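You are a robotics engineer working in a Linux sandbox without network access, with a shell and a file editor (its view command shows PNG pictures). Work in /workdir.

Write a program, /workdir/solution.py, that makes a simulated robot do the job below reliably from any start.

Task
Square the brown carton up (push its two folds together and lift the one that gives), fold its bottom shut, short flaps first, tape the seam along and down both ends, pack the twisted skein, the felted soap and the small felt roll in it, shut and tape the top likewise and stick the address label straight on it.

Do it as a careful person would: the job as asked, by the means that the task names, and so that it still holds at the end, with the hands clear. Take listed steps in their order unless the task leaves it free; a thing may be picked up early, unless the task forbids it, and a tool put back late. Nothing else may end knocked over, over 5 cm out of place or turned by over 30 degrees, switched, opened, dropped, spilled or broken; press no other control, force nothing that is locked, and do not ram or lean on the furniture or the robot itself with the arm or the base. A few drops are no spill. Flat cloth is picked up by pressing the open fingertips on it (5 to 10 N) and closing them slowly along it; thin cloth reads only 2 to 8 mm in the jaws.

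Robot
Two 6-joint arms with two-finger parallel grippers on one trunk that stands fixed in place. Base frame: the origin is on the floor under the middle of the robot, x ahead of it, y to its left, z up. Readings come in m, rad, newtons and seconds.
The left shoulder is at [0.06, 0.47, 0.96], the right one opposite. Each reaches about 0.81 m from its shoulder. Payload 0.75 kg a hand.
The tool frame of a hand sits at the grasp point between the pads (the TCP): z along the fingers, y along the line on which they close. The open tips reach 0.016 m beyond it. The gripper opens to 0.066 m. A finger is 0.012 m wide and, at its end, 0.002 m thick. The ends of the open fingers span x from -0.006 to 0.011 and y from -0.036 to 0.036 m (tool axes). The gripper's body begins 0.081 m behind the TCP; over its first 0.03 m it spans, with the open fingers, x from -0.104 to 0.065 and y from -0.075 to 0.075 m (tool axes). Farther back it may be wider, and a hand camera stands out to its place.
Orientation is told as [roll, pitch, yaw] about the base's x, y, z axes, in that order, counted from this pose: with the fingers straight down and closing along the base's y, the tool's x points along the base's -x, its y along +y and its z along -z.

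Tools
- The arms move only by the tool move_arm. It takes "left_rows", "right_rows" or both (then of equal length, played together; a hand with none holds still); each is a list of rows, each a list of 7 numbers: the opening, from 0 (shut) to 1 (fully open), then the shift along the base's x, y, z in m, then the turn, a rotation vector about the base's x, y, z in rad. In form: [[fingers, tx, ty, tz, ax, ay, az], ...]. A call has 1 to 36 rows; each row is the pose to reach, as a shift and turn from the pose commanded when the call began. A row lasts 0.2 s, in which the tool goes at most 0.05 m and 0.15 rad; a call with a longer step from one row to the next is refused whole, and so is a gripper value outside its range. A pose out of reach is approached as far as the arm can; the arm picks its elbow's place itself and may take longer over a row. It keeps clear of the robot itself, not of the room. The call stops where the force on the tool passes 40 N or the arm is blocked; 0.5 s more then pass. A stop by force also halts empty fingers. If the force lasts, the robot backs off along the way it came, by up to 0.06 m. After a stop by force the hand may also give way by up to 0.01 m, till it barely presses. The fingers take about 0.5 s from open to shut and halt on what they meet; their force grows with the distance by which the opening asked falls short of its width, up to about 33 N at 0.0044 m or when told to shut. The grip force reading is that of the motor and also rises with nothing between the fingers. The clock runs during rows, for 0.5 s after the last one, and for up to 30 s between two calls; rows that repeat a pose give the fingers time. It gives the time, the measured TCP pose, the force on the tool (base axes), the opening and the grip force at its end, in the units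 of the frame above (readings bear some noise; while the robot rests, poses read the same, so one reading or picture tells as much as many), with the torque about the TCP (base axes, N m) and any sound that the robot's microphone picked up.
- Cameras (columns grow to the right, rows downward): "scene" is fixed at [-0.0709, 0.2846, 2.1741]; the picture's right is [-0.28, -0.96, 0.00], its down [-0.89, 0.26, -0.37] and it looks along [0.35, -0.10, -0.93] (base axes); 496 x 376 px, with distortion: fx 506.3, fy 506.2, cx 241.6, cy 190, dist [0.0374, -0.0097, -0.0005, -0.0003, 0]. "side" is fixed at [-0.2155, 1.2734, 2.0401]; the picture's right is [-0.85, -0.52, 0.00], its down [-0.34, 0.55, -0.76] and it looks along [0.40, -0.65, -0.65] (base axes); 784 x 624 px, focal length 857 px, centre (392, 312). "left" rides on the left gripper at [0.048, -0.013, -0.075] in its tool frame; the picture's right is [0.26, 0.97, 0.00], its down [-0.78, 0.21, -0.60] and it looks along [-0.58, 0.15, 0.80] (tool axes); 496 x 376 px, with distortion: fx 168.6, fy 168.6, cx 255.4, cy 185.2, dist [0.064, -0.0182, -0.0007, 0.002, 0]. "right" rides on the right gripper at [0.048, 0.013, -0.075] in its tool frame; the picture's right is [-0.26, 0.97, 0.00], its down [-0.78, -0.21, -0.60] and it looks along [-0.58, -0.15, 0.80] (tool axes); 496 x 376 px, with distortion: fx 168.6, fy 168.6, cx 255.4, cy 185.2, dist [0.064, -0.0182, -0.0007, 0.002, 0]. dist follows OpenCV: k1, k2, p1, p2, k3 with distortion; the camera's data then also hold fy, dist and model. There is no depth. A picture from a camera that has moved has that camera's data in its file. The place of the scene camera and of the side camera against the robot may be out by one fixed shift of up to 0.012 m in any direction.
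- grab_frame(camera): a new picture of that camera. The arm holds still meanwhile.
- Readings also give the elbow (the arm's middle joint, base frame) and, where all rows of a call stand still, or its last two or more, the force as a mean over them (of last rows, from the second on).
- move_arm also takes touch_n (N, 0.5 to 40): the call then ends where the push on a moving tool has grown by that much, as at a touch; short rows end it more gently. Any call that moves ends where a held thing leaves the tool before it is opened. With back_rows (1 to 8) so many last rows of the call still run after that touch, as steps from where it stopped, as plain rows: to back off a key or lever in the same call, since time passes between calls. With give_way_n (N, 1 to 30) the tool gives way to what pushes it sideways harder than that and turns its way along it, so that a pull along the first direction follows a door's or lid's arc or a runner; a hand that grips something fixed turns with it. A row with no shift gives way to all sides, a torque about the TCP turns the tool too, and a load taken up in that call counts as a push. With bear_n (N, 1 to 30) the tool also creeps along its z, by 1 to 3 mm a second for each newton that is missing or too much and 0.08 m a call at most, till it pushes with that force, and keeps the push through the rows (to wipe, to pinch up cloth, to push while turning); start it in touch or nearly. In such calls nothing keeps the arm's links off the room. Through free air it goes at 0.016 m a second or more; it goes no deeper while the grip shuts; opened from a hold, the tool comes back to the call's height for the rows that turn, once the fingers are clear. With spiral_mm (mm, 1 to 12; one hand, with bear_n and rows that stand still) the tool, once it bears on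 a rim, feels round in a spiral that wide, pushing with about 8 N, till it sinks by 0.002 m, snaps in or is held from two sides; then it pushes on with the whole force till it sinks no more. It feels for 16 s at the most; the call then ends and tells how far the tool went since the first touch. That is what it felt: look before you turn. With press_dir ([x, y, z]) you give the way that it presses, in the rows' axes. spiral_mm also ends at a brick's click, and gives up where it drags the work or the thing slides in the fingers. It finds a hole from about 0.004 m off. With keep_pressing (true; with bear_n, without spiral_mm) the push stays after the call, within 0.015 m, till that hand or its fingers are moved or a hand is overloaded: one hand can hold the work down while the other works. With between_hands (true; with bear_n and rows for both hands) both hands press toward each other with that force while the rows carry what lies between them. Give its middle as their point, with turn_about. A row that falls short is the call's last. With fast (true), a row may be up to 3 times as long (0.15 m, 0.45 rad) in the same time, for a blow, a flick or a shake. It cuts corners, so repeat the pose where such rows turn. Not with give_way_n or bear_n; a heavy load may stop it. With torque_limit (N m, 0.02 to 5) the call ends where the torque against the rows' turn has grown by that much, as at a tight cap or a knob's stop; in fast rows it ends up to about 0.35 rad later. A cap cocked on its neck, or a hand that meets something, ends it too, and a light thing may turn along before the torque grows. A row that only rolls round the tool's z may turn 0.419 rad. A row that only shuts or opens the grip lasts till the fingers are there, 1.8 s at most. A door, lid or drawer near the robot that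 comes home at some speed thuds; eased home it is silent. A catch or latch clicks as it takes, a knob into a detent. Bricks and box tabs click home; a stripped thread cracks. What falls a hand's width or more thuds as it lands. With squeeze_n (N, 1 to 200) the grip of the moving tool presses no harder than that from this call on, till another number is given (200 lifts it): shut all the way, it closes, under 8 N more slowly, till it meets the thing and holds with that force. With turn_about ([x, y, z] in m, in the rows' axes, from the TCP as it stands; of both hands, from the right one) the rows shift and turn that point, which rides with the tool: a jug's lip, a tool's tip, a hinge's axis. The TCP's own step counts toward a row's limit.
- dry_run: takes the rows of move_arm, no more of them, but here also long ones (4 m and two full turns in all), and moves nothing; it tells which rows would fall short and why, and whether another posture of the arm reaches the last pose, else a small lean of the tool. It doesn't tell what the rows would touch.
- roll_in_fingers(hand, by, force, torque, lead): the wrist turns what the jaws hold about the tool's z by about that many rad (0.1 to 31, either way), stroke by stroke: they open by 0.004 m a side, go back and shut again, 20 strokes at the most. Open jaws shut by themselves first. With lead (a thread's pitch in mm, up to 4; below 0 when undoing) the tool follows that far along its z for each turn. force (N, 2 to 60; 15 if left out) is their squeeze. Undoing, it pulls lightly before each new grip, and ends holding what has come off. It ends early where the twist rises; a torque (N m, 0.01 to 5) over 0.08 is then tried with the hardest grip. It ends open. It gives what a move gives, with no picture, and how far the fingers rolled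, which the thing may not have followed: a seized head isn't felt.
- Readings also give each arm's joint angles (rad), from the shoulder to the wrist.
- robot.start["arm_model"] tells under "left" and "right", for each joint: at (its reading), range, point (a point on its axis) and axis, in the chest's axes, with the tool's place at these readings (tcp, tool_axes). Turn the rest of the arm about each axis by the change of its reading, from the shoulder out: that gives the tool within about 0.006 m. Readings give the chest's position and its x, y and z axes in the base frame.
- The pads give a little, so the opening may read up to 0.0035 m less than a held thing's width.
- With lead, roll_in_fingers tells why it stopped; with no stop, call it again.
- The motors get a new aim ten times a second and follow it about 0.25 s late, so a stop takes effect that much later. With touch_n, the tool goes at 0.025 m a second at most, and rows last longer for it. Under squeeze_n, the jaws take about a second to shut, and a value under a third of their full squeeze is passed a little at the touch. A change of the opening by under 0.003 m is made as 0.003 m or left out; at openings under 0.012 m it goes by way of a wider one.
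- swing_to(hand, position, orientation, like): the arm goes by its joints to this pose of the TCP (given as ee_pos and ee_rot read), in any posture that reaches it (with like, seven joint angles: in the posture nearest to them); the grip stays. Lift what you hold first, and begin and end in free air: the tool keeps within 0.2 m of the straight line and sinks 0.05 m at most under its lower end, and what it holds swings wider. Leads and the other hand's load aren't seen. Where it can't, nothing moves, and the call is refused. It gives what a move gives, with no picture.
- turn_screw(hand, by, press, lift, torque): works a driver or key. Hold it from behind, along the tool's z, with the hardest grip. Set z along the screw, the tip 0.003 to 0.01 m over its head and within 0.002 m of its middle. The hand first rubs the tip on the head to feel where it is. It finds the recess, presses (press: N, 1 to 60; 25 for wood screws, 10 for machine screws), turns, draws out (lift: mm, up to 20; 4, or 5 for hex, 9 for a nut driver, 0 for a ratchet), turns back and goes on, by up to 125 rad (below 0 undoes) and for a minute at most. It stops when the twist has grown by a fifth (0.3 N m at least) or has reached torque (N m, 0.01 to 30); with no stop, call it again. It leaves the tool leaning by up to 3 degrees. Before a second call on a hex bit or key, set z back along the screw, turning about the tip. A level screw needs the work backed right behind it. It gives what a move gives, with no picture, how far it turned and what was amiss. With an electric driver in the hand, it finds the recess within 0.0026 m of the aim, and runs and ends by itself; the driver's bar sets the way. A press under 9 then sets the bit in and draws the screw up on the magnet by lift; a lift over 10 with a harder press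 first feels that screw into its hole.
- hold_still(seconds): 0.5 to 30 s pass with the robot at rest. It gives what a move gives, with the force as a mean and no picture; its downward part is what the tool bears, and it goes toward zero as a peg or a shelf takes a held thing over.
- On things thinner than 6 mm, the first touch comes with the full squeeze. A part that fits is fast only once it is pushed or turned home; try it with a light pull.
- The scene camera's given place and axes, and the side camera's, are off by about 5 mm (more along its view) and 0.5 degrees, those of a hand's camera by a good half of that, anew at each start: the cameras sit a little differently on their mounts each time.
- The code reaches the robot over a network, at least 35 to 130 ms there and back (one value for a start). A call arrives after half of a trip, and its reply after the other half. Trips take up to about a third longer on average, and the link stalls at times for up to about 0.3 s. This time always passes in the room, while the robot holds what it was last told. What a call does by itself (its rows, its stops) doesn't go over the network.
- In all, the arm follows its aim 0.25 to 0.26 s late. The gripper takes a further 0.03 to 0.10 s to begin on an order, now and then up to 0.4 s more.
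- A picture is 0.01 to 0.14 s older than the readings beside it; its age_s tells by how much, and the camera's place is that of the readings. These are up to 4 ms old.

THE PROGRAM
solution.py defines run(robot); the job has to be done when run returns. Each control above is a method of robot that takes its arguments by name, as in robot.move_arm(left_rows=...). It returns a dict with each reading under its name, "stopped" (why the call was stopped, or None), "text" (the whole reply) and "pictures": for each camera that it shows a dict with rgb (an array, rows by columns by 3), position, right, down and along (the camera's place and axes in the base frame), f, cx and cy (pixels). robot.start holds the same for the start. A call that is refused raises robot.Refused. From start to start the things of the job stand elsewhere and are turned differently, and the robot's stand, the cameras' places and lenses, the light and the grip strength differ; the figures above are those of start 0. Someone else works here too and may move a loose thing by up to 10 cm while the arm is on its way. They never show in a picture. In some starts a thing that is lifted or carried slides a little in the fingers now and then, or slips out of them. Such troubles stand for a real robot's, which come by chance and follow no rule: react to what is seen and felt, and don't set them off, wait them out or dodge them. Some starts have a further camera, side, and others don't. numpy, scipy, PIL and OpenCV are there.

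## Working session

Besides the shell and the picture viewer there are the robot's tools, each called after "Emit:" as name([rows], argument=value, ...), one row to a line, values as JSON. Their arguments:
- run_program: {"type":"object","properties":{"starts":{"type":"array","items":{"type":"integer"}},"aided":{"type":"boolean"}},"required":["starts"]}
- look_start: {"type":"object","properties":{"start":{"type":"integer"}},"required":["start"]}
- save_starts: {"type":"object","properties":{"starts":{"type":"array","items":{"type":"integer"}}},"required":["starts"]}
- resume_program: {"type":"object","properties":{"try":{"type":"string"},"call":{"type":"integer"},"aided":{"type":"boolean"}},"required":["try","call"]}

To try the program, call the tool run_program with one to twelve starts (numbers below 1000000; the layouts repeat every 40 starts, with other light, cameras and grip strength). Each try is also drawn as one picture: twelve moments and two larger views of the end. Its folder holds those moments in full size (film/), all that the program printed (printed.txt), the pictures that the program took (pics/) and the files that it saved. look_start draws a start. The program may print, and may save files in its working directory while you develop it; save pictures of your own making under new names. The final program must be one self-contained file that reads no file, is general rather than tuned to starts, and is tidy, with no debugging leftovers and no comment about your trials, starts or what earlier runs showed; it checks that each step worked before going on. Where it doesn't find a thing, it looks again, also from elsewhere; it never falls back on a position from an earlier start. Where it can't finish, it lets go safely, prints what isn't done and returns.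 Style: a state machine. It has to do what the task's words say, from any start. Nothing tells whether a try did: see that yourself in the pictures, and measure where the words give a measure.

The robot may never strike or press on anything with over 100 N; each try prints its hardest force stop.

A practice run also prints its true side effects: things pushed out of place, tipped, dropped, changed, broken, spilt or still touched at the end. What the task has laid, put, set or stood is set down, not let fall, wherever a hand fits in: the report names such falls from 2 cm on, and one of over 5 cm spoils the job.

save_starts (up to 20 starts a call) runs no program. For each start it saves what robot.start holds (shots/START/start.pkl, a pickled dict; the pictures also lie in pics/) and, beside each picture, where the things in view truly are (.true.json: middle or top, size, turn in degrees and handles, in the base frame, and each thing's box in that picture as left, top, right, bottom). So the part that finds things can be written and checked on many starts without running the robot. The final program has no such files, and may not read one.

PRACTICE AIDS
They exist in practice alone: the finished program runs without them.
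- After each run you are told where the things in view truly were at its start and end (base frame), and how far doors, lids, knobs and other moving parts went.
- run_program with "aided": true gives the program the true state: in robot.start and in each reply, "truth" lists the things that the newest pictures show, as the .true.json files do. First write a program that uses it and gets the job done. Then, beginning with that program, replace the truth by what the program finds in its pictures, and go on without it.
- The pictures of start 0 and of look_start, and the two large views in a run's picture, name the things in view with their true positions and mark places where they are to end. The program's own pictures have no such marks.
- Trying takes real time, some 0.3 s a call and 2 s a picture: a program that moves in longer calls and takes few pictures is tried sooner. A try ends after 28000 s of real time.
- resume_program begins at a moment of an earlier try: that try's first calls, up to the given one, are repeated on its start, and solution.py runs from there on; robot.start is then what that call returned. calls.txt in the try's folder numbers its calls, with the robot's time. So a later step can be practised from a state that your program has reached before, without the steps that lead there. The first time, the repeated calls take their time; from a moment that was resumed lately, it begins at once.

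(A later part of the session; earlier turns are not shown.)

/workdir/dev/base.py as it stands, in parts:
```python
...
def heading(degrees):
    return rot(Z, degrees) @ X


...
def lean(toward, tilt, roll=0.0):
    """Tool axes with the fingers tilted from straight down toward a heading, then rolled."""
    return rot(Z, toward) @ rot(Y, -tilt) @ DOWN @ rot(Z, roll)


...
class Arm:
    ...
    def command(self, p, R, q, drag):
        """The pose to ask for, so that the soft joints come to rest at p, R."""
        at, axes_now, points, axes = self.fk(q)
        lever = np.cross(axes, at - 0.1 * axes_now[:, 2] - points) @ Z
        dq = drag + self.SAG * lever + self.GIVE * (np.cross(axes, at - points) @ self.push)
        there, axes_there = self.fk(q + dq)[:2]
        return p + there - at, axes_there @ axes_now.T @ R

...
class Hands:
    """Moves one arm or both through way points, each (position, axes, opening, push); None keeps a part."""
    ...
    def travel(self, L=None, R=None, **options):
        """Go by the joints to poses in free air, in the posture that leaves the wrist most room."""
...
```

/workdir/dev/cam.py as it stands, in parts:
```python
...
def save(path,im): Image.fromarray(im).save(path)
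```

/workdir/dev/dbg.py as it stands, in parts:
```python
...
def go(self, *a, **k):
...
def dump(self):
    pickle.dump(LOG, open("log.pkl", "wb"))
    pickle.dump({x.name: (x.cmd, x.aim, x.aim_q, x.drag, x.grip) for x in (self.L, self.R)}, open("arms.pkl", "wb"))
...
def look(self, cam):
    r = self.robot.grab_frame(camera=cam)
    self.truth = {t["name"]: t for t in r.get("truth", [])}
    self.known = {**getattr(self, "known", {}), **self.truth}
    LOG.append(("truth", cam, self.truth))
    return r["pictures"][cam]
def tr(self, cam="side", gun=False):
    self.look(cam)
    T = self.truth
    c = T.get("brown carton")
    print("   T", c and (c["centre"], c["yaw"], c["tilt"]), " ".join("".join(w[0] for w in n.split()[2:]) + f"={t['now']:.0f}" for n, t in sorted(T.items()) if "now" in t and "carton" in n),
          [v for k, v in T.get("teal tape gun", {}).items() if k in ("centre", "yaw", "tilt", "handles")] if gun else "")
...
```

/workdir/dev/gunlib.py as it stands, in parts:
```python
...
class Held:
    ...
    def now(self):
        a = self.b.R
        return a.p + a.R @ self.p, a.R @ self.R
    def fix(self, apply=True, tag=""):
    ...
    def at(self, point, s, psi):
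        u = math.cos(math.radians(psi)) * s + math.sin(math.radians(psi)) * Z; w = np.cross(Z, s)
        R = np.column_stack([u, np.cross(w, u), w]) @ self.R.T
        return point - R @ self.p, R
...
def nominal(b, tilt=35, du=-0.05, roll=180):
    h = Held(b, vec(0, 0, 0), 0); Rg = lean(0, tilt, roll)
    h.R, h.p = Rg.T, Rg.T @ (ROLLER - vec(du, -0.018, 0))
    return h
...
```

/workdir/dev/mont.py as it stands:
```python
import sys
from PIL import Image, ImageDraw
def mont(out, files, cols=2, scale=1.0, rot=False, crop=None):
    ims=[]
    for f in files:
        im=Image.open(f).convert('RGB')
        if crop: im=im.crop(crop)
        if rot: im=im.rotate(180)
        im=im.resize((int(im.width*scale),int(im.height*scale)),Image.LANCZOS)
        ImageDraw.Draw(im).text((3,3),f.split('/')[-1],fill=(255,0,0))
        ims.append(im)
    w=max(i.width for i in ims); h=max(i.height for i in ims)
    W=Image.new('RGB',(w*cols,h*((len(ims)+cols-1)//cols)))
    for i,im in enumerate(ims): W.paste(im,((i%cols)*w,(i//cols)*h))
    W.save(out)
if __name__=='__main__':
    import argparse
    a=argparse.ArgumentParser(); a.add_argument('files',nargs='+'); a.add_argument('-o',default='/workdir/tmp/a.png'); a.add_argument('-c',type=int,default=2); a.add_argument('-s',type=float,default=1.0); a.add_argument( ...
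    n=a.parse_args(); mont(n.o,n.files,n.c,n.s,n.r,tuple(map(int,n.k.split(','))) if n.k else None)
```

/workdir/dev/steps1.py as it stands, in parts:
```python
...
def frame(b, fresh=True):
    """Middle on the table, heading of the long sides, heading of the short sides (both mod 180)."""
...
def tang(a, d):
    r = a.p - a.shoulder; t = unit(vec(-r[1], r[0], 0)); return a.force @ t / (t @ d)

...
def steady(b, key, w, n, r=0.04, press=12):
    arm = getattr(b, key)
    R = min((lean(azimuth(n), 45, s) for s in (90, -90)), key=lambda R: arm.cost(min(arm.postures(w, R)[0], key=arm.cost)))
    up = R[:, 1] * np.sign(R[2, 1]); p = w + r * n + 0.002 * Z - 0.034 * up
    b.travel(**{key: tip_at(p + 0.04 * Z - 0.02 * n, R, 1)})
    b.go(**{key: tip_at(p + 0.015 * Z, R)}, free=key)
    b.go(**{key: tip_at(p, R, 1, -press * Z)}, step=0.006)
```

Emit:
resume_program(try="047_start2", call=162, aided=true)

```text
start 2: the program ran to its end; ended at 245 s after 43 calls; force stops 0; side effects: order is still touched; order front bottom is still touched; order gun is still touched; picture: runs/049_start2/film.png
truly, at the start (base frame, m): brown carton middle [0.379, 0.138, 0.742], turned -82.0 degrees; twisted skein middle [0.294, 0.369, 0.758], turned -112.0 degrees; brown carton inside top [0.335, 0.132, 0.813], turned -82.0 degrees; felted soap middle [0.41, 0.369, 0.756], turned 144.0 degrees; small felt roll middle [0.496, 0.365, 0.759], turned -94.0 degrees; address label middle [0.541, -0.487, 0.815], turned -92.0 degrees; brown carton back bottom flap middle [0.312, -0.013, 0.751], turned to 0.0 degrees (shut 90.0, open 0.0); brown carton back wall middle [0.398, -0.001, 0.751], turned to 178.0 degrees (shut 90.0, open 0.0); leaflet middle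 [0.634, 0.27, 0.887], turned -90.0 degrees; brown carton left wall middle [0.374, 0.172, 0.748], turned to 2.0 degrees (shut 90.0, open 0.0); brown carton left top flap middle [0.456, 0.184, 0.748], turned to 0.0 degrees (shut 90.0, open 0.0); brown carton front bottom flap middle [0.293, 0.126, 0.742], turned to 0.0 degrees (shut 90.0, open 0.0); brown carton left bottom flap middle [0.292, 0.161, 0.748], turned to 0.0 degrees (shut 90.0, open 0.0); brown carton back top flap middle [0.483, 0.011, 0.751], turned to 0.0 degrees (shut 90.0, open 0.0); brown carton front top flap middle [0.464, 0.149, 0.742], turned to 0.0 degrees (shut 90.0, open 0.0); teal tape gun middle [0.481, -0.309, 0.769], turned -6.0 degrees
truly, at the end (base frame, m): brown carton middle [0.414, 0.086, 0.861], turned 149.0 degrees; twisted skein middle [0.294, 0.369, 0.758], turned -112.0 degrees; brown carton inside top [0.377, 0.024, 0.906], turned 149.0 degrees; felted soap middle [0.41, 0.369, 0.756], turned 144.0 degrees; small felt roll middle [0.496, 0.365, 0.759], turned -94.0 degrees; address label middle [0.541, -0.487, 0.815], turned -92.0 degrees; brown carton front bottom flap middle [0.396, 0.055, 0.912], turned to 90.4 degrees (shut 90.0, open 0.0); teal tape gun middle [0.156, 0.119, 0.948], turned -25.0 degrees; brown carton left bottom flap middle [0.436, -0.009, 0.906], turned to 93.9 degrees (shut 90.0, open 0.0); brown carton back bottom flap middle [0.353, -0.003, 0.912], turned to 90.7 degrees (shut 90.0, open 0.0); brown carton right bottom flap middle [0.312, 0.062, 0.899], turned to 104.5 degrees (shut 90.0, open 0.0); brown carton left wall middle [0.466, -0.029, 0.861], turned to 87.3 degrees (shut 90.0, open 0.0); brown carton front top flap middle [0.415, 0.087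, 0.775], turned to -1.5 degrees (shut 90.0, open 0.0); brown carton right wall middle [0.283, 0.081, 0.861], turned to 87.3 degrees (shut 90.0, open 0.0); brown carton back wall middle [0.335, -0.034, 0.861], turned to 92.7 degrees (shut 90.0, open 0.0); brown carton left top flap middle [0.466, -0.029, 0.779], turned to -0.0 degrees (shut 90.0, open 0.0)
truly, parts that move: brown carton back bottom flap turns from 90 (shut) to 0 (open) degrees: 0 at the start, 0 to 90.8 on the way, 90.7 at the end; brown carton back wall turns from 90 (shut) to 0 (open) degrees: 178 at the start, 92.7 to 178 on the way, 92.7 at the end; brown carton left wall turns from 90 (shut) to 0 (open) degrees: 2 at the start, 2 to 87.3 on the way, 87.3 at the end; brown carton left top flap turns from 90 (shut) to 0 (open) degrees: 0 at the start, 0 to 0 on the way, -0 at the end; brown carton front bottom flap turns from 90 (shut) to 0 (open) degrees: 0 at the start, 0 to 90.5 on the way, 90.4 at the end; brown carton left bottom flap turns from 90 (shut) to 0 (open) degrees: 0 at the start, 0 to 93.9 on the way, 93.9 at the end; brown carton back top flap turns from 90 (shut) to 0 (open) degrees: 0 at the start, -1.2 to 4.9 on the way, 4.9 at the end; brown carton front top flap turns from 90 (shut) to 0 (open) degrees: 0 at the start, -1.5 to 0 on the way, -1.5 at the end
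    s,n,z [-124.   -6.  -52.] psi -89 box [0.37  0.017] 155.0 [91, 90] off [ 9.  7. -8.] F [-11.  -8. -10.]
   pressed s,n,z [-121.   -3.  -67.] psi -96 box [0.37  0.017] 155.0 [91, 90] off [-1.  1. -1.] F [15. 10. -1.]
   -30 s,n,z [-121.   -3.  -42.] psi -100 box [0.37  0.017] 155.0 [91, 90] off [-3.  2. -2.] F [ 4.  0. -8.]
   -10 s,n,z [-122.   -2.  -23.] psi -109 box [0.37  0.017] 155.0 [91, 90] off [-1.  1. -1.] F [ 7.  4. -5.]
   a s,n,z [-121.   -3.   -7.] psi -114 box [0.37  0.017] 155.0 [91, 90] off [-4.  0. -2.] F [12. 11.  0.]
   b s,n,z [-113.   -5.    8.] psi -118 box [0.37  0.017] 155.0 [91, 90] off [-5.  1. -3.] F [ 8.  8. -2.]
   c s,n,z [-95.  -8.  10.] psi -119 box [0.37  0.017] 155.0 [91, 90] off [-6. -0. -5.] F [ 7. 12.  1.]
  TEXT heard: rip
   d s,n,z [-78.  -2.  11.] psi -121 box [0.37  0.017] 155.0 [91, 90] off [-6.  2. -3.] F [6. 9. 5.]
  TEXT heard: rip
   mid s,n,z [-51.  -4.  11.] psi -113 box [0.37  0.017] 155.0 [91, 90] off [ 2.  1. -2.] F [-1. -4.  4.]
   left off s,n,z [-47.  14.  10.] psi -112 box [0.373 0.037] 149.0 [91, 90] off [0. 0. 4.] F [-4. -8.  2.]
   steady s,n,z [-43.  13.  11.] psi -112 box [0.375 0.027] 149.0 [91, 90] off [0. 1. 9.] F [-4. -6.  2.]
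   0.0 s,n,z [-12.  17.  11.] psi -112 box [0.375 0.027] 149.0 [91, 90] off [-1. -1.  9.] F [-2. -8.  0.]
   0.03 s,n,z [17. 13. 10.] psi -116 box [0.375 0.027] 149.0 [91, 90] off [-2. -1. -0.] F [2. 8. 8.]
   0.06 s,n,z [51. 14. 11.] psi -126 box [0.375 0.026] 149.0 [91, 90] off [-3.  1. -2.] F [-1. -9. -0.]
  TEXT heard: snap
   0.08 s,n,z [69. 16. 10.] psi -137 box [0.375 0.026] 149.0 [91, 90] off [-1.  2. -2.] F [ -0. -10.  -1.]
   0.1 s,n,z [92. 21. 11.] psi -152 box [0.375 0.026] 149.0 [91, 90] off [-3.  4. -0.] F [  3. -11.  -1.]
   e s,n,z [126.  27. -10.] psi -152 box [0.375 0.026] 149.0 [91, 90] off [-0. -5.  3.] F [  3. -16.  -6.]
   f s,n,z [125.  20. -31.] psi -156 box [0.374 0.026] 149.0 [91, 90] off [-2. -6. -1.] F [-4.  3. -2.]
   -0.035 s,n,z [124.  18. -48.] psi -157 box [0.374 0.026] 149.0 [91, 90] off [-0. -2. -2.] F [-3.  4. -2.]
   -0.055 s,n,z [125.  19. -69.] psi -157 box [0.374 0.026] 149.0 [91, 90] off [-1. -3. -2.] F [-4.  3. -2.]
   q [ 0.58  0.64  1.37  0.86  1.18 -0.22] [ 1.8   1.02  0.76 -1.27  1.52  0.47]
```

```bash
cd /workdir; P=runs/049_start2/pics; ls $P | grep png | tr '\n' ' '; python3 dev/mont.py -s 1.8 -c 4 -k 270,230,480,440 $(ls $P/*side.png | tail -16 | head -16)
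```

```text
202_side.png 203_side.png 206_side.png 208_side.png 210_side.png 212_side.png 214_side.png 216_side.png 218_side.png 221_side.png 223_side.png 227_side.png 229_side.png 231_side.png 234_side.png 236_side.png 238_side.png 240_side.png 242_side.png 244_side.png 246_side.png 247_scene.png 
```

View /workdir/tmp/a.png

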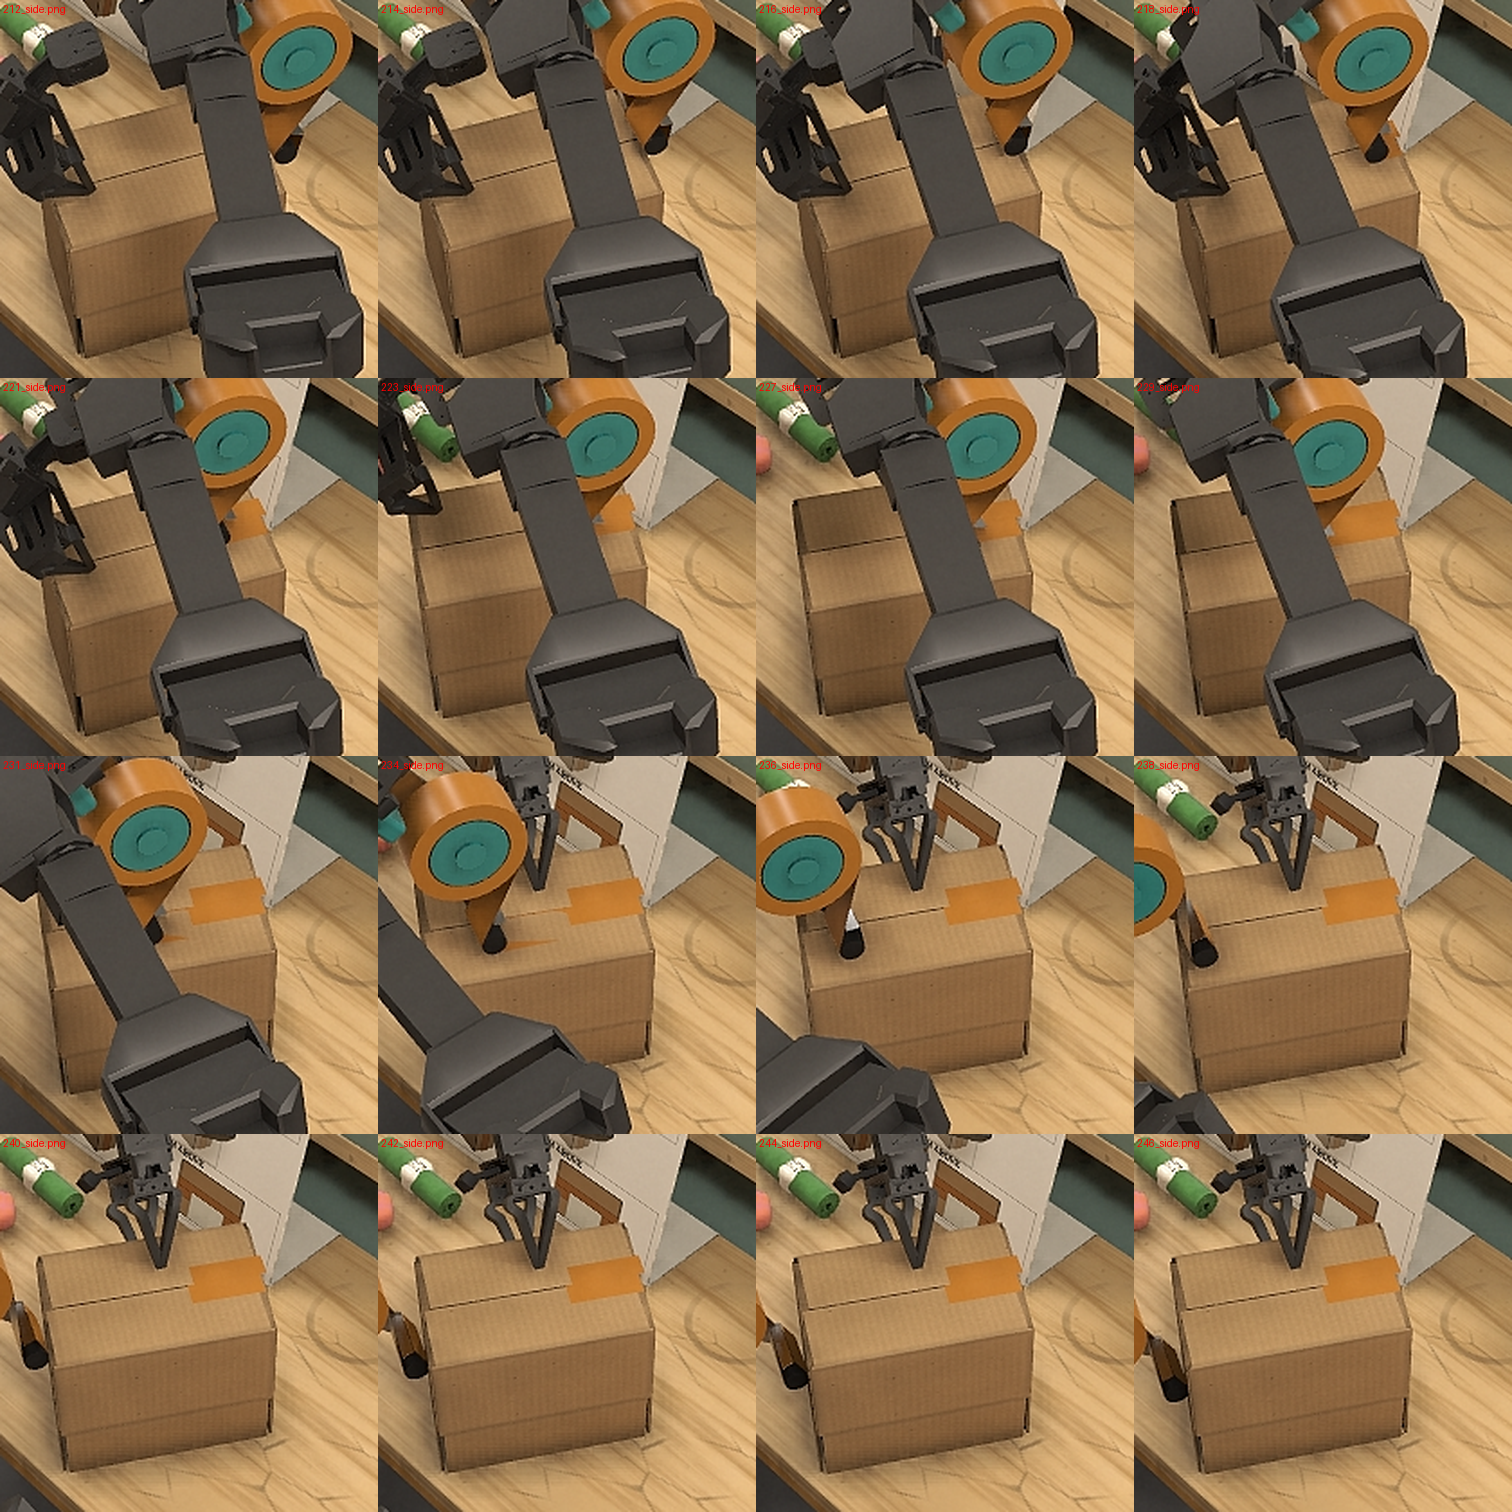

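```bash
cd /workdir/dev; cat > e29.py <<'E'
def run(robot):
    b = Hands(robot); b.L.grip = 0.6; b.R.grip = 0
    c, ya, yb = frame(b)
    s = heading(ya); n = heading(ya + 90); top = c + 0.1745 * Z
    h = nominal(b, 52); h.fix()
    edge = top - 0.107 * s
    b.R.push = 3.5 * Z
    b.R.cmd = b.R.command(b.R.p, b.R.R, b.R.q, b.R.drag)
    b.go(R=(*h.at(edge - 0.012 * s - 0.05 * Z, s, -93), None, 3.5 * Z + 7 * s), step=0.005); h.fix(False, f"pressed {tang(b.R, s):.1f}")
    b.go(R=h.at(edge - 0.012 * s - 0.03 * Z, s, -95), step=0.005); h.fix(True, f"-30 {tang(b.R, s):.1f}")
    b.go(R=h.at(edge - 0.012 * s - 0.01 * Z, s, -100), step=0.005); h.fix(False, f"-10 {tang(b.R, s):.1f}")
    b.go(R=h.at(edge - 0.012 * s + 0.004 * Z, s, -108), step=0.005); h.fix(False, f"a {tang(b.R, s):.1f}")
    b.go(R=(*h.at(edge - 0.008 * s + 0.016 * Z, s, -114), None, 3.5 * Z + 4 * s), step=0.005); h.fix(False, "b")
    b.go(R=(*h.at(edge + 0.012 * s + 0.014 * Z, s, -116), None, 1 * Z), step=0.005); h.fix(False, "c")
    if (h.now()[0] - edge) @ s < 0.002:
        return
    b.go(R=(*h.at(edge + 0.04 * s + 0.012 * Z, s, -116), None, -4 * Z), step=0.008); h.fix(True, "d")
    b.go(R=h.at(top + 0.012 * Z - 0.03 * s, s, -110), step=0.01); h.fix(True, "mid")
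    b.go(L=(b.L.p + 0.045 * Z,), step=0.008, free="L"); h.fix(False, "left off")
    b.go(L=(b.L.p - 0.08 * n, None, 1), free="L")
    c, ya, yb = frame(b); s = heading(ya); n = heading(ya + 90); top = c + 0.1745 * Z
    steady(b, "L", top - 0.07 * n - 0.02 * s, n); h.fix(False, "steady")
    for x, psi in ((0.0, -110), (0.03, -115), (0.06, -125), (0.08, -135), (0.10, -150)):
        c, ya, yb = frame(b, False); s = heading(ya); n = heading(ya + 90); top = c + 0.1745 * Z
        b.go(R=h.at(top + 0.012 * Z + x * s, s, psi), step=0.01); h.fix(True, f"{x}")
    edge = top + 0.107 * s
    b.go(R=(*h.at(edge + 0.015 * s + 0.008 * Z, s, -155), None, 1 * Z), step=0.005); h.fix(True, "e")
    b.go(R=(*h.at(edge + 0.012 * s - 0.005 * Z, s, -160), None, 3.5 * Z - 6 * s), step=0.005); h.fix(True, f"f {tang(b.R, s):.1f}")
    for z in (-0.025, -0.045):
        b.go(R=h.at(edge + 0.012 * s + z * Z, s, -160), step=0.006); h.fix(False, f"{z} {tang(b.R, s):.1f}")
    b.joints(); b.look("scene")
    b.dump()
E
cat base.py dbg.py gunlib.py steps1.py e29.py > ../solution.py
```

```text
(no output)
```

Emit:
resume_program(try="047_start2", call=162, aided=true)

```text
start 2: the program ran to its end; ended at 247 s after 45 calls; force stops 0; side effects: order front bottom is still touched; order gun is still touched; picture: runs/050_start2/film.png
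truly, at the start (base frame, m): brown carton middle [0.379, 0.138, 0.742], turned -82.0 degrees; twisted skein middle [0.294, 0.369, 0.758], turned -112.0 degrees; brown carton inside top [0.335, 0.132, 0.813], turned -82.0 degrees; felted soap middle [0.41, 0.369, 0.756], turned 144.0 degrees; small felt roll middle [0.496, 0.365, 0.759], turned -94.0 degrees; address label middle [0.541, -0.487, 0.815], turned -92.0 degrees; brown carton back bottom flap middle [0.312, -0.013, 0.751], turned to 0.0 degrees (shut 90.0, open 0.0); brown carton back wall middle [0.398, -0.001, 0.751], turned to 178.0 degrees (shut 90.0, open 0.0); leaflet middle [0.634, 0.27, 0.887], turned -90.0 degrees; brown carton left wall middle [0.374, 0.172, 0.748], turned to 2.0 degrees (shut 90.0, open 0.0); brown carton left top flap middle [0.456, 0.184, 0.748], turned to 0.0 degrees (shut 90.0, open 0.0); brown carton front bottom flap middle [0.293, 0.126, 0.742], turned to 0.0 degrees (shut 90.0, open 0.0); brown carton left bottom flap middle [0.292, 0.161, 0.748], turned to 0.0 degrees (shut 90.0, open 0.0); brown carton back top flap middle [0.483, 0.011, 0.751], turned to 0.0 degrees (shut 90.0, open 0.0); brown carton front top flap middle [0.464, 0.149, 0.742], turned to 0.0 degrees (shut 90.0, open 0.0); teal tape gun middle [0.481, -0.309, 0.769], turned -6.0 degrees
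truly, at the end (base frame, m): brown carton middle [0.414, 0.072, 0.861], turned 155.0 degrees; twisted skein middle [0.294, 0.369, 0.758], turned -112.0 degrees; brown carton inside top [0.383, 0.007, 0.906], turned 155.0 degrees; felted soap middle [0.41, 0.369, 0.756], turned 144.0 degrees; small felt roll middle [0.496, 0.365, 0.759], turned -94.0 degrees; address label middle [0.541, -0.487, 0.815], turned -92.0 degrees; brown carton front bottom flap middle [0.399, 0.039, 0.912], turned to 90.4 degrees (shut 90.0, open 0.0); teal tape gun middle [0.173, 0.113, 0.958], turned -27.0 degrees; brown carton left bottom flap middle [0.446, -0.021, 0.906], turned to 93.9 degrees (shut 90.0, open 0.0); brown carton right bottom flap middle [0.314, 0.037, 0.899], turned to 104.4 degrees (shut 90.0, open 0.0); brown carton back bottom flap middle [0.362, -0.023, 0.912], turned to 90.7 degrees (shut 90.0, open 0.0); brown carton front top flap middle [0.414, 0.072, 0.775], turned to -0.6 degrees (shut 90.0, open 0.0); brown carton left wall middle [0.477, -0.037, 0.861], turned to 87.2 degrees (shut 90.0, open 0.0); brown carton right wall middle [0.284, 0.053, 0.861], turned to 87.2 degrees (shut 90.0, open 0.0); brown carton back wall middle [0.347, -0.056, 0.861], turned to 92.8 degrees (shut 90.0, open 0.0); brown carton left top flap middle [0.477, -0.037, 0.779], turned to -0.0 degrees (shut 90.0, open 0.0)
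truly, parts that move: brown carton back bottom flap turns from 90 (shut) to 0 (open) degrees: 0 at the start, 0 to 90.7 on the way, 90.7 at the end; brown carton back wall turns from 90 (shut) to 0 (open) degrees: 178 at the start, 92.7 to 178 on the way, 92.8 at the end; brown carton left wall turns from 90 (shut) to 0 (open) degrees: 2 at the start, 2 to 87.3 on the way, 87.2 at the end; brown carton left top flap turns from 90 (shut) to 0 (open) degrees: 0 at the start, 0 to 0 on the way, -0 at the end; brown carton front bottom flap turns from 90 (shut) to 0 (open) degrees: 0 at the start, 0 to 90.5 on the way, 90.4 at the end; brown carton left bottom flap turns from 90 (shut) to 0 (open) degrees: 0 at the start, 0 to 93.9 on the way, 93.9 at the end; brown carton back top flap turns from 90 (shut) to 0 (open) degrees: 0 at the start, -1.6 to 0.8 on the way, -1.5 at the end; brown carton front top flap turns from 90 (shut) to 0 (open) degrees: 0 at the start, -0.6 to 0 on the way, -0.6 at the end
    s,n,z [-124.   -6.  -52.] psi -89 box [0.37  0.017] 155.0 [91, 90] off [ 9.  7. -8.] F [-11.  -8. -10.]
   pressed -5.6 s,n,z [-122.   -5.  -64.] psi -97 box [0.37  0.017] 155.0 [91, 90] off [ 1.  7. -1.] F [17. 10. -0.]
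   -30 -4.8 s,n,z [-121.   -4.  -45.] psi -98 box [0.37  0.017] 155.0 [91, 90] off [ 0.  7. -1.] F [ 6. -1. -8.]
  TEXT heard: rip
   -10 -5.5 s,n,z [-122.   -3.  -23.] psi -102 box [0.37  0.017] 155.0 [91, 90] off [-0.  2.  0.] F [ 9.  2. -6.]
  TEXT heard: rip, rip
   a -4.8 s,n,z [-114.   -9.    3.] psi -110 box [0.37  0.017] 155.0 [91, 90] off [-3.  1. -2.] F [10.  5.  2.]
   b s,n,z [-91. -13.  10.] psi -113 box [0.37  0.017] 155.0 [91, 90] off [-5. -1. -3.] F [10. 14.  2.]
   c s,n,z [-93.  -6.  11.] psi -115 box [0.37  0.017] 155.0 [91, 90] off [-6. -1. -3.] F [ 3.  5. -2.]
  TEXT heard: rip
   d s,n,z [-75.  -2.  10.] psi -116 box [0.37  0.017] 155.0 [91, 90] off [-7. -2. -5.] F [3. 4. 4.]
  TEXT heard: rip
   mid s,n,z [-48.   0.  11.] psi -112 box [0.37  0.017] 155.0 [91, 90] off [-0.  0.  1.] F [-2. -6.  2.]
   left off s,n,z [-47.   3.  11.] psi -112 box [0.371 0.02 ] 155.0 [91, 90] off [ 1.  1. -0.] F [-3. -7.  3.]
  TEXT heard: rip
   steady s,n,z [-34.  -1.  11.] psi -112 box [0.378 0.01 ] 154.0 [91, 90] off [0. 0. 2.] F [-2. -6.  4.]
  TEXT heard: rip
   0.0 s,n,z [-16.   0.  11.] psi -112 box [0.378 0.01 ] 154.0 [91, 90] off [1. 1. 0.] F [4. 8. 8.]
  TEXT heard: rip
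   0.03 s,n,z [13. -0. 11.] psi -117 box [0.378 0.009] 154.0 [91, 90] off [-3.  0.  0.] F [-0. -5.  4.]
  TEXT heard: rip
   0.06 s,n,z [45. -1. 11.] psi -127 box [0.377 0.009] 154.0 [91, 90] off [-2.  1. -1.] F [-0. -8.  1.]
  TEXT heard: rip
   0.08 s,n,z [66. -3. 11.] psi -137 box [0.377 0.009] 154.0 [91, 90] off [-2.  2. -2.] F [  2. -10.  -0.]
  TEXT heard: rip
   0.1 s,n,z [90.  1. 10.] psi -152 box [0.377 0.009] 154.0 [91, 90] off [-2.  3.  0.] F [  1. -12.   0.]
   e s,n,z [127.   1. -12.] psi -151 box [0.377 0.009] 154.0 [91, 90] off [-1. -7.  0.] F [ 2. -6. -4.]
  TEXT heard: rip
   f 5.0 s,n,z [121.  -2. -24.] psi -155 box [0.378 0.009] 154.0 [91, 90] off [-2. -8.  1.] F [-5.  0. -1.]
   -0.025 7.6 s,n,z [121.  -3. -40.] psi -157 box [0.381 0.008] 155.0 [91, 90] off [-1. -2. -0.] F [-7.  5. -1.]
  TEXT heard: rip
   -0.045 3.7 s,n,z [122.  -4. -58.] psi -157 box [0.381 0.008] 155.0 [91, 90] off [-2. -3. -0.] F [-4. -2. -1.]
   q [ 0.58  0.63  1.39  0.87  1.17 -0.22] [ 1.77  1.06  0.65 -1.28  1.58  0.4 ]
```

```bash
cd /workdir; P=runs/050_start2/pics; tail -8 runs/050_start2/calls.txt | tr '\n' ';'; python3 dev/mont.py -s 2.2 -c 3 -k 260,230,480,440 $(ls $P/*side.png | tail -6) -o tmp/m0.png; python3 dev/mont.py -s 3 -c 1 -k 170,130,330,290 $(ls $P/*scene.png | tail -1) -o tmp/m1.png; python3 - <<'E'
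from PIL import Image
a=Image.open('/workdir/tmp/m0.png');b=Image.open('/workdir/tmp/m1.png')
W=Image.new('RGB',(a.width,a.height+b.height));W.paste(a,(0,0));W.paste(b,(0,a.height));W.save('/workdir/tmp/a.png')
E
```

```text
200 242.0 s grab_frame;201 243.8 s move_arm;202 243.9 s grab_frame;203 245.3 s move_arm;204 245.4 s grab_frame;205 246.8 s move_arm;206 246.9 s grab_frame;207 247.0 s grab_frame;
```

View /workdir/tmp/a.png

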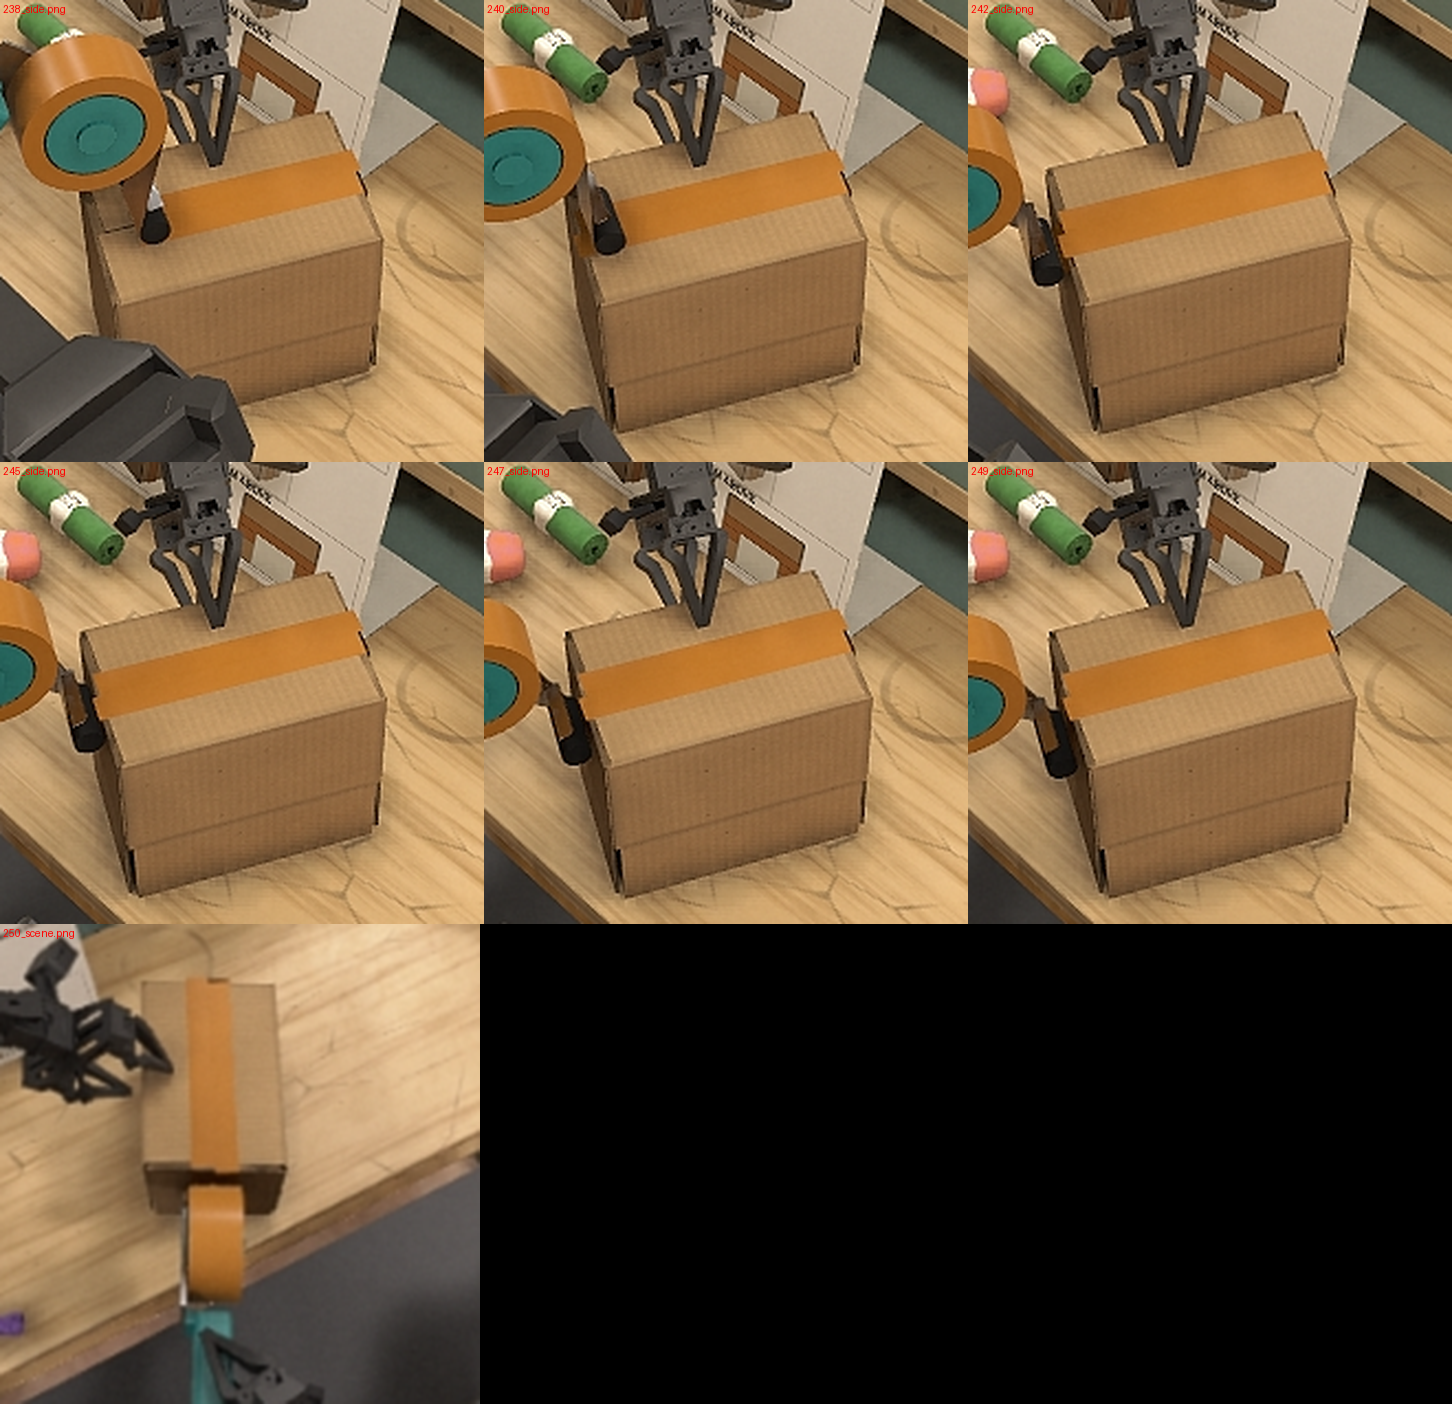

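```bash
cd /workdir/dev; cat > e30.py <<'E'
def run(robot):
    b = Hands(robot); b.L.grip = 1; b.R.grip = 0
    c, ya, yb = frame(b)
    s = heading(ya); n = heading(ya + 90); top = c + 0.1745 * Z
    h = nominal(b, 52); h.fix()
    edge = top + 0.107 * s
    b.R.push = 3.5 * Z - 5 * s
    b.R.cmd = b.R.command(b.R.p, b.R.R, b.R.q, b.R.drag)
    at = edge + 0.013 * s - 0.06 * Z
    b.go(R=h.at(at - 0.015 * Z, s, -157), step=0.006); h.fix(False, f"lower {tang(b.R, s):.1f}")
    for psi in (-150, -143, -136, -128):
        b.go(R=h.at(at + (0.004 if psi > -140 else 0) * s, s, psi), step=0.006); h.fix(False, f"{psi} {tang(b.R, s):.1f}")
    for d in (0.01, 0.03):
        b.go(R=(*h.at(at + d * s, s, -128), None, 3.5 * Z), step=0.01); h.fix(False, f"away {d} {tang(b.R, s):.1f}")
    b.go(R=h.at(at + 0.04 * s + 0.12 * Z, s, -120), free="R"); h.fix(False, "up")
    b.go(R=h.at(at + 0.02 * s + 0.14 * Z + 0.2 * n, s, -100), free="R")
    b.go(L=(b.L.p + 0.06 * Z, None, None, 0 * Z), step=0.01, free="L"); b.tr()
    b.travel(L=(top + 0.16 * s + 0.05 * Z, lean(ya + 180, 30), 1)); b.look("left"); b.look("scene")
    b.travel(L=(top - 0.19 * s + 0.06 * Z - 0.04 * n, lean(ya + 160, 45, 180), 1)); b.look("left"); b.joints(); b.tr()
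    b.dump()
E
cat base.py dbg.py gunlib.py steps1.py e30.py > ../solution.py
```

```text
(no output)
```

Emit:
resume_program(try="050_start2", call=205, aided=true)

```text
start 2: the program ran to its end; ended at 267 s after 28 calls; force stops 1, the hardest at 46 N; side effects: order gun is still touched; picture: runs/051_start2/film.png
truly, at the start (base frame, m): brown carton middle [0.379, 0.138, 0.742], turned -82.0 degrees; twisted skein middle [0.294, 0.369, 0.758], turned -112.0 degrees; brown carton inside top [0.335, 0.132, 0.813], turned -82.0 degrees; felted soap middle [0.41, 0.369, 0.756], turned 144.0 degrees; small felt roll middle [0.496, 0.365, 0.759], turned -94.0 degrees; address label middle [0.541, -0.487, 0.815], turned -92.0 degrees; brown carton back bottom flap middle [0.312, -0.013, 0.751], turned to 0.0 degrees (shut 90.0, open 0.0); brown carton back wall middle [0.398, -0.001, 0.751], turned to 178.0 degrees (shut 90.0, open 0.0); leaflet middle [0.634, 0.27, 0.887], turned -90.0 degrees; brown carton left wall middle [0.374, 0.172, 0.748], turned to 2.0 degrees (shut 90.0, open 0.0); brown carton left top flap middle [0.456, 0.184, 0.748], turned to 0.0 degrees (shut 90.0, open 0.0); brown carton front bottom flap middle [0.293, 0.126, 0.742], turned to 0.0 degrees (shut 90.0, open 0.0); brown carton left bottom flap middle [0.292, 0.161, 0.748], turned to 0.0 degrees (shut 90.0, open 0.0); brown carton back top flap middle [0.483, 0.011, 0.751], turned to 0.0 degrees (shut 90.0, open 0.0); brown carton front top flap middle [0.464, 0.149, 0.742], turned to 0.0 degrees (shut 90.0, open 0.0); teal tape gun middle [0.481, -0.309, 0.769], turned -6.0 degrees
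truly, at the end (base frame, m): brown carton middle [0.404, 0.074, 0.861], turned 159.0 degrees; twisted skein middle [0.294, 0.369, 0.758], turned -112.0 degrees; brown carton inside top [0.378, 0.007, 0.906], turned 159.0 degrees; felted soap middle [0.41, 0.369, 0.756], turned 144.0 degrees; small felt roll middle [0.496, 0.365, 0.759], turned -94.0 degrees; address label middle [0.541, -0.487, 0.815], turned -92.0 degrees; brown carton right bottom flap middle [0.307, 0.033, 0.899], turned to 104.4 degrees (shut 90.0, open 0.0); teal tape gun middle [0.161, 0.06, 1.053], turned -40.0 degrees; brown carton right wall middle [0.276, 0.047, 0.861], turned to 87.3 degrees (shut 90.0, open 0.0); brown carton front bottom flap middle [0.391, 0.041, 0.912], turned to 90.4 degrees (shut 90.0, open 0.0); brown carton back bottom flap middle [0.359, -0.024, 0.912], turned to 90.6 degrees (shut 90.0, open 0.0); brown carton right top flap middle [0.276, 0.047, 0.779], turned to 0.0 degrees (shut 90.0, open 0.0); brown carton back wall middle [0.347, -0.058, 0.861], turned to 92.7 degrees (shut 90.0, open 0.0); brown carton left bottom flap middle [0.443, -0.016, 0.906], turned to 93.8 degrees (shut 90.0, open 0.0); brown carton front top flap middle [0.404, 0.074, 0.775], turned to -0.1 degrees (shut 90.0, open 0.0); brown carton left wall middle [0.475, -0.03, 0.861], turned to 87.3 degrees (shut 90.0, open 0.0)
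truly, parts that move: brown carton back bottom flap turns from 90 (shut) to 0 (open) degrees: 0 at the start, 0 to 90.7 on the way, 90.6 at the end; brown carton back wall turns from 90 (shut) to 0 (open) degrees: 178 at the start, 92.7 to 178 on the way, 92.7 at the end; brown carton left wall turns from 90 (shut) to 0 (open) degrees: 2 at the start, 2 to 87.3 on the way, 87.3 at the end; brown carton left top flap turns from 90 (shut) to 0 (open) degrees: 0 at the start, 0 to 0 on the way, -0 at the end; brown carton front bottom flap turns from 90 (shut) to 0 (open) degrees: 0 at the start, 0 to 90.5 on the way, 90.4 at the end; brown carton left bottom flap turns from 90 (shut) to 0 (open) degrees: 0 at the start, 0 to 93.9 on the way, 93.8 at the end; brown carton back top flap turns from 90 (shut) to 0 (open) degrees: 0 at the start, -1.6 to 0.8 on the way, 0.5 at the end; brown carton front top flap turns from 90 (shut) to 0 (open) degrees: 0 at the start, -0.1 to 0 on the way, -0.1 at the end
    s,n,z [122.  -5. -58.] psi -157 box [0.381 0.008] 155.0 [91, 90] off [-10.  -0. -13.] F [-4. -3. -3.]
   lower 11.5 s,n,z [122.  -1. -91.] psi -158 box [0.383 0.009] 156.0 [91, 90] off [-1. -1. -3.] F [-9. 18. -8.]
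   -150 9.5 s,n,z [122.  -4. -81.] psi -150 box [0.383 0.009] 156.0 [91, 90] off [-0. -5. -5.] F [-7. 16. -8.]
   -143 7.7 s,n,z [123.  -2. -82.] psi -143 box [0.383 0.009] 156.0 [91, 90] off [ 1. -8. -4.] F [-6. 12. -6.]
   -136 8.1 s,n,z [123.  -4. -81.] psi -136 box [0.383 0.009] 156.0 [91, 90] off [ 1. -8. -5.] F [-5. 16. -4.]
   -128 9.1 s,n,z [128.  -5. -76.] psi -129 box [0.383 0.009] 156.0 [91, 90] off [ 3. -7. -5.] F [-6. 15. -2.]
   away 0.01 -0.7 s,n,z [132.  -3. -73.] psi -129 box [0.383 0.009] 156.0 [91, 90] off [ 2. -9. -6.] F [-0. -5. -4.]
   away 0.03 -3.9 s,n,z [154.  -1. -73.] psi -129 box [0.383 0.009] 156.0 [91, 90] off [ 3. -8. -3.] F [  2. -12.  -5.]
  REACH right short by 0.004 going to [0.174 0.101 1.145] q [ 1.6   0.69  0.43 -0.7   1.6   0.12]
  TEXT heard: snap
   up s,n,z [157.   4.  43.] psi -122 box [0.383 0.009] 156.0 [91, 90] off [ 7. -5.  1.] F [  1. -14. -10.]
  STOP stopped in row 4 (right hand): the force on the tool passed its limit at 46 N (the readings are from after the stop); the commanded pose is now the measured one
   T ([0.415, 0.073, 0.861], 156.0, 90) bbf=91 bw=93 fbf=90 lbf=94 ltf=-0 lw=87 rbf=104 rtf=0 rw=87 
  REACH left short by 0.016 going to [ 0.57  -0.036  0.975] q [0.78 0.95 0.53 0.   0.88 3.05]
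   q [ 1.1   0.16  1.79 -0.24  0.91  0.97] [ 1.66  0.48  0.93 -0.62  1.43  0.3 ]
   T ([0.404, 0.074, 0.861], 159.0, 90) bbf=91 bw=93 fbf=90 ftf=-0 lbf=94 lw=87 rbf=104 rtf=0 rw=87
```

```bash
cd /workdir; P=runs/051_start2/pics; ls $P | grep png | tr '\n' ' '; tail -30 runs/051_start2/calls.txt | tr '\n' ';'; python3 dev/mont.py -r -s 1.5 -c 2 $(ls $P/*left.png | tail -2) -o tmp/m0.png; python3 dev/mont.py -s 1.6 -c 4 -k 230,230,460,440 $(ls $P/*side.png | sed -n '3p;7p;9p;10p') -o tmp/m1.png; python3 - <<'E'
from PIL import Image
a=Image.open('/workdir/tmp/m0.png');b=Image.open('/workdir/tmp/m1.png')
W=Image.new('RGB',(max(a.width,b.width),a.height+b.height));W.paste(a,(0,0));W.paste(b,(0,a.height));W.save('/workdir/tmp/a.png')
E
```

```text
250_side.png 251_side.png 253_side.png 255_side.png 257_side.png 259_side.png 261_side.png 263_side.png 266_side.png 268_side.png 271_side.png 273_left.png 274_scene.png 277_left.png 278_side.png 204 245.4 s grab_frame;205 246.8 s move_arm;206 246.9 s grab_frame;207 247.0 s grab_frame;208 248.4 s move_arm;209 248.5 s grab_frame;210 250.3 s move_arm;211 250.4 s grab_frame;212 251.9 s move_arm;213 252.0 s grab_frame;214 253.4 s move_arm;215 253.4 s grab_frame;216 255.1 s move_arm;217 255.1 s grab_frame;218 256.1 s move_arm;219 256.2 s grab_frame;220 257.2 s move_arm;221 257.3 s grab_frame;222 258.9 s move_arm;223 259.0 s grab_frame;224 260.2 s move_arm;225 262.2 s move_arm;226 262.3 s grab_frame;227 265.1 s move_arm;228 265.2 s grab_frame;229 265.3 s grab_frame;230 266.2 s move_arm;231 267.1 s move_arm;232 267.2 s grab_frame;233 267.3 s grab_frame;
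```

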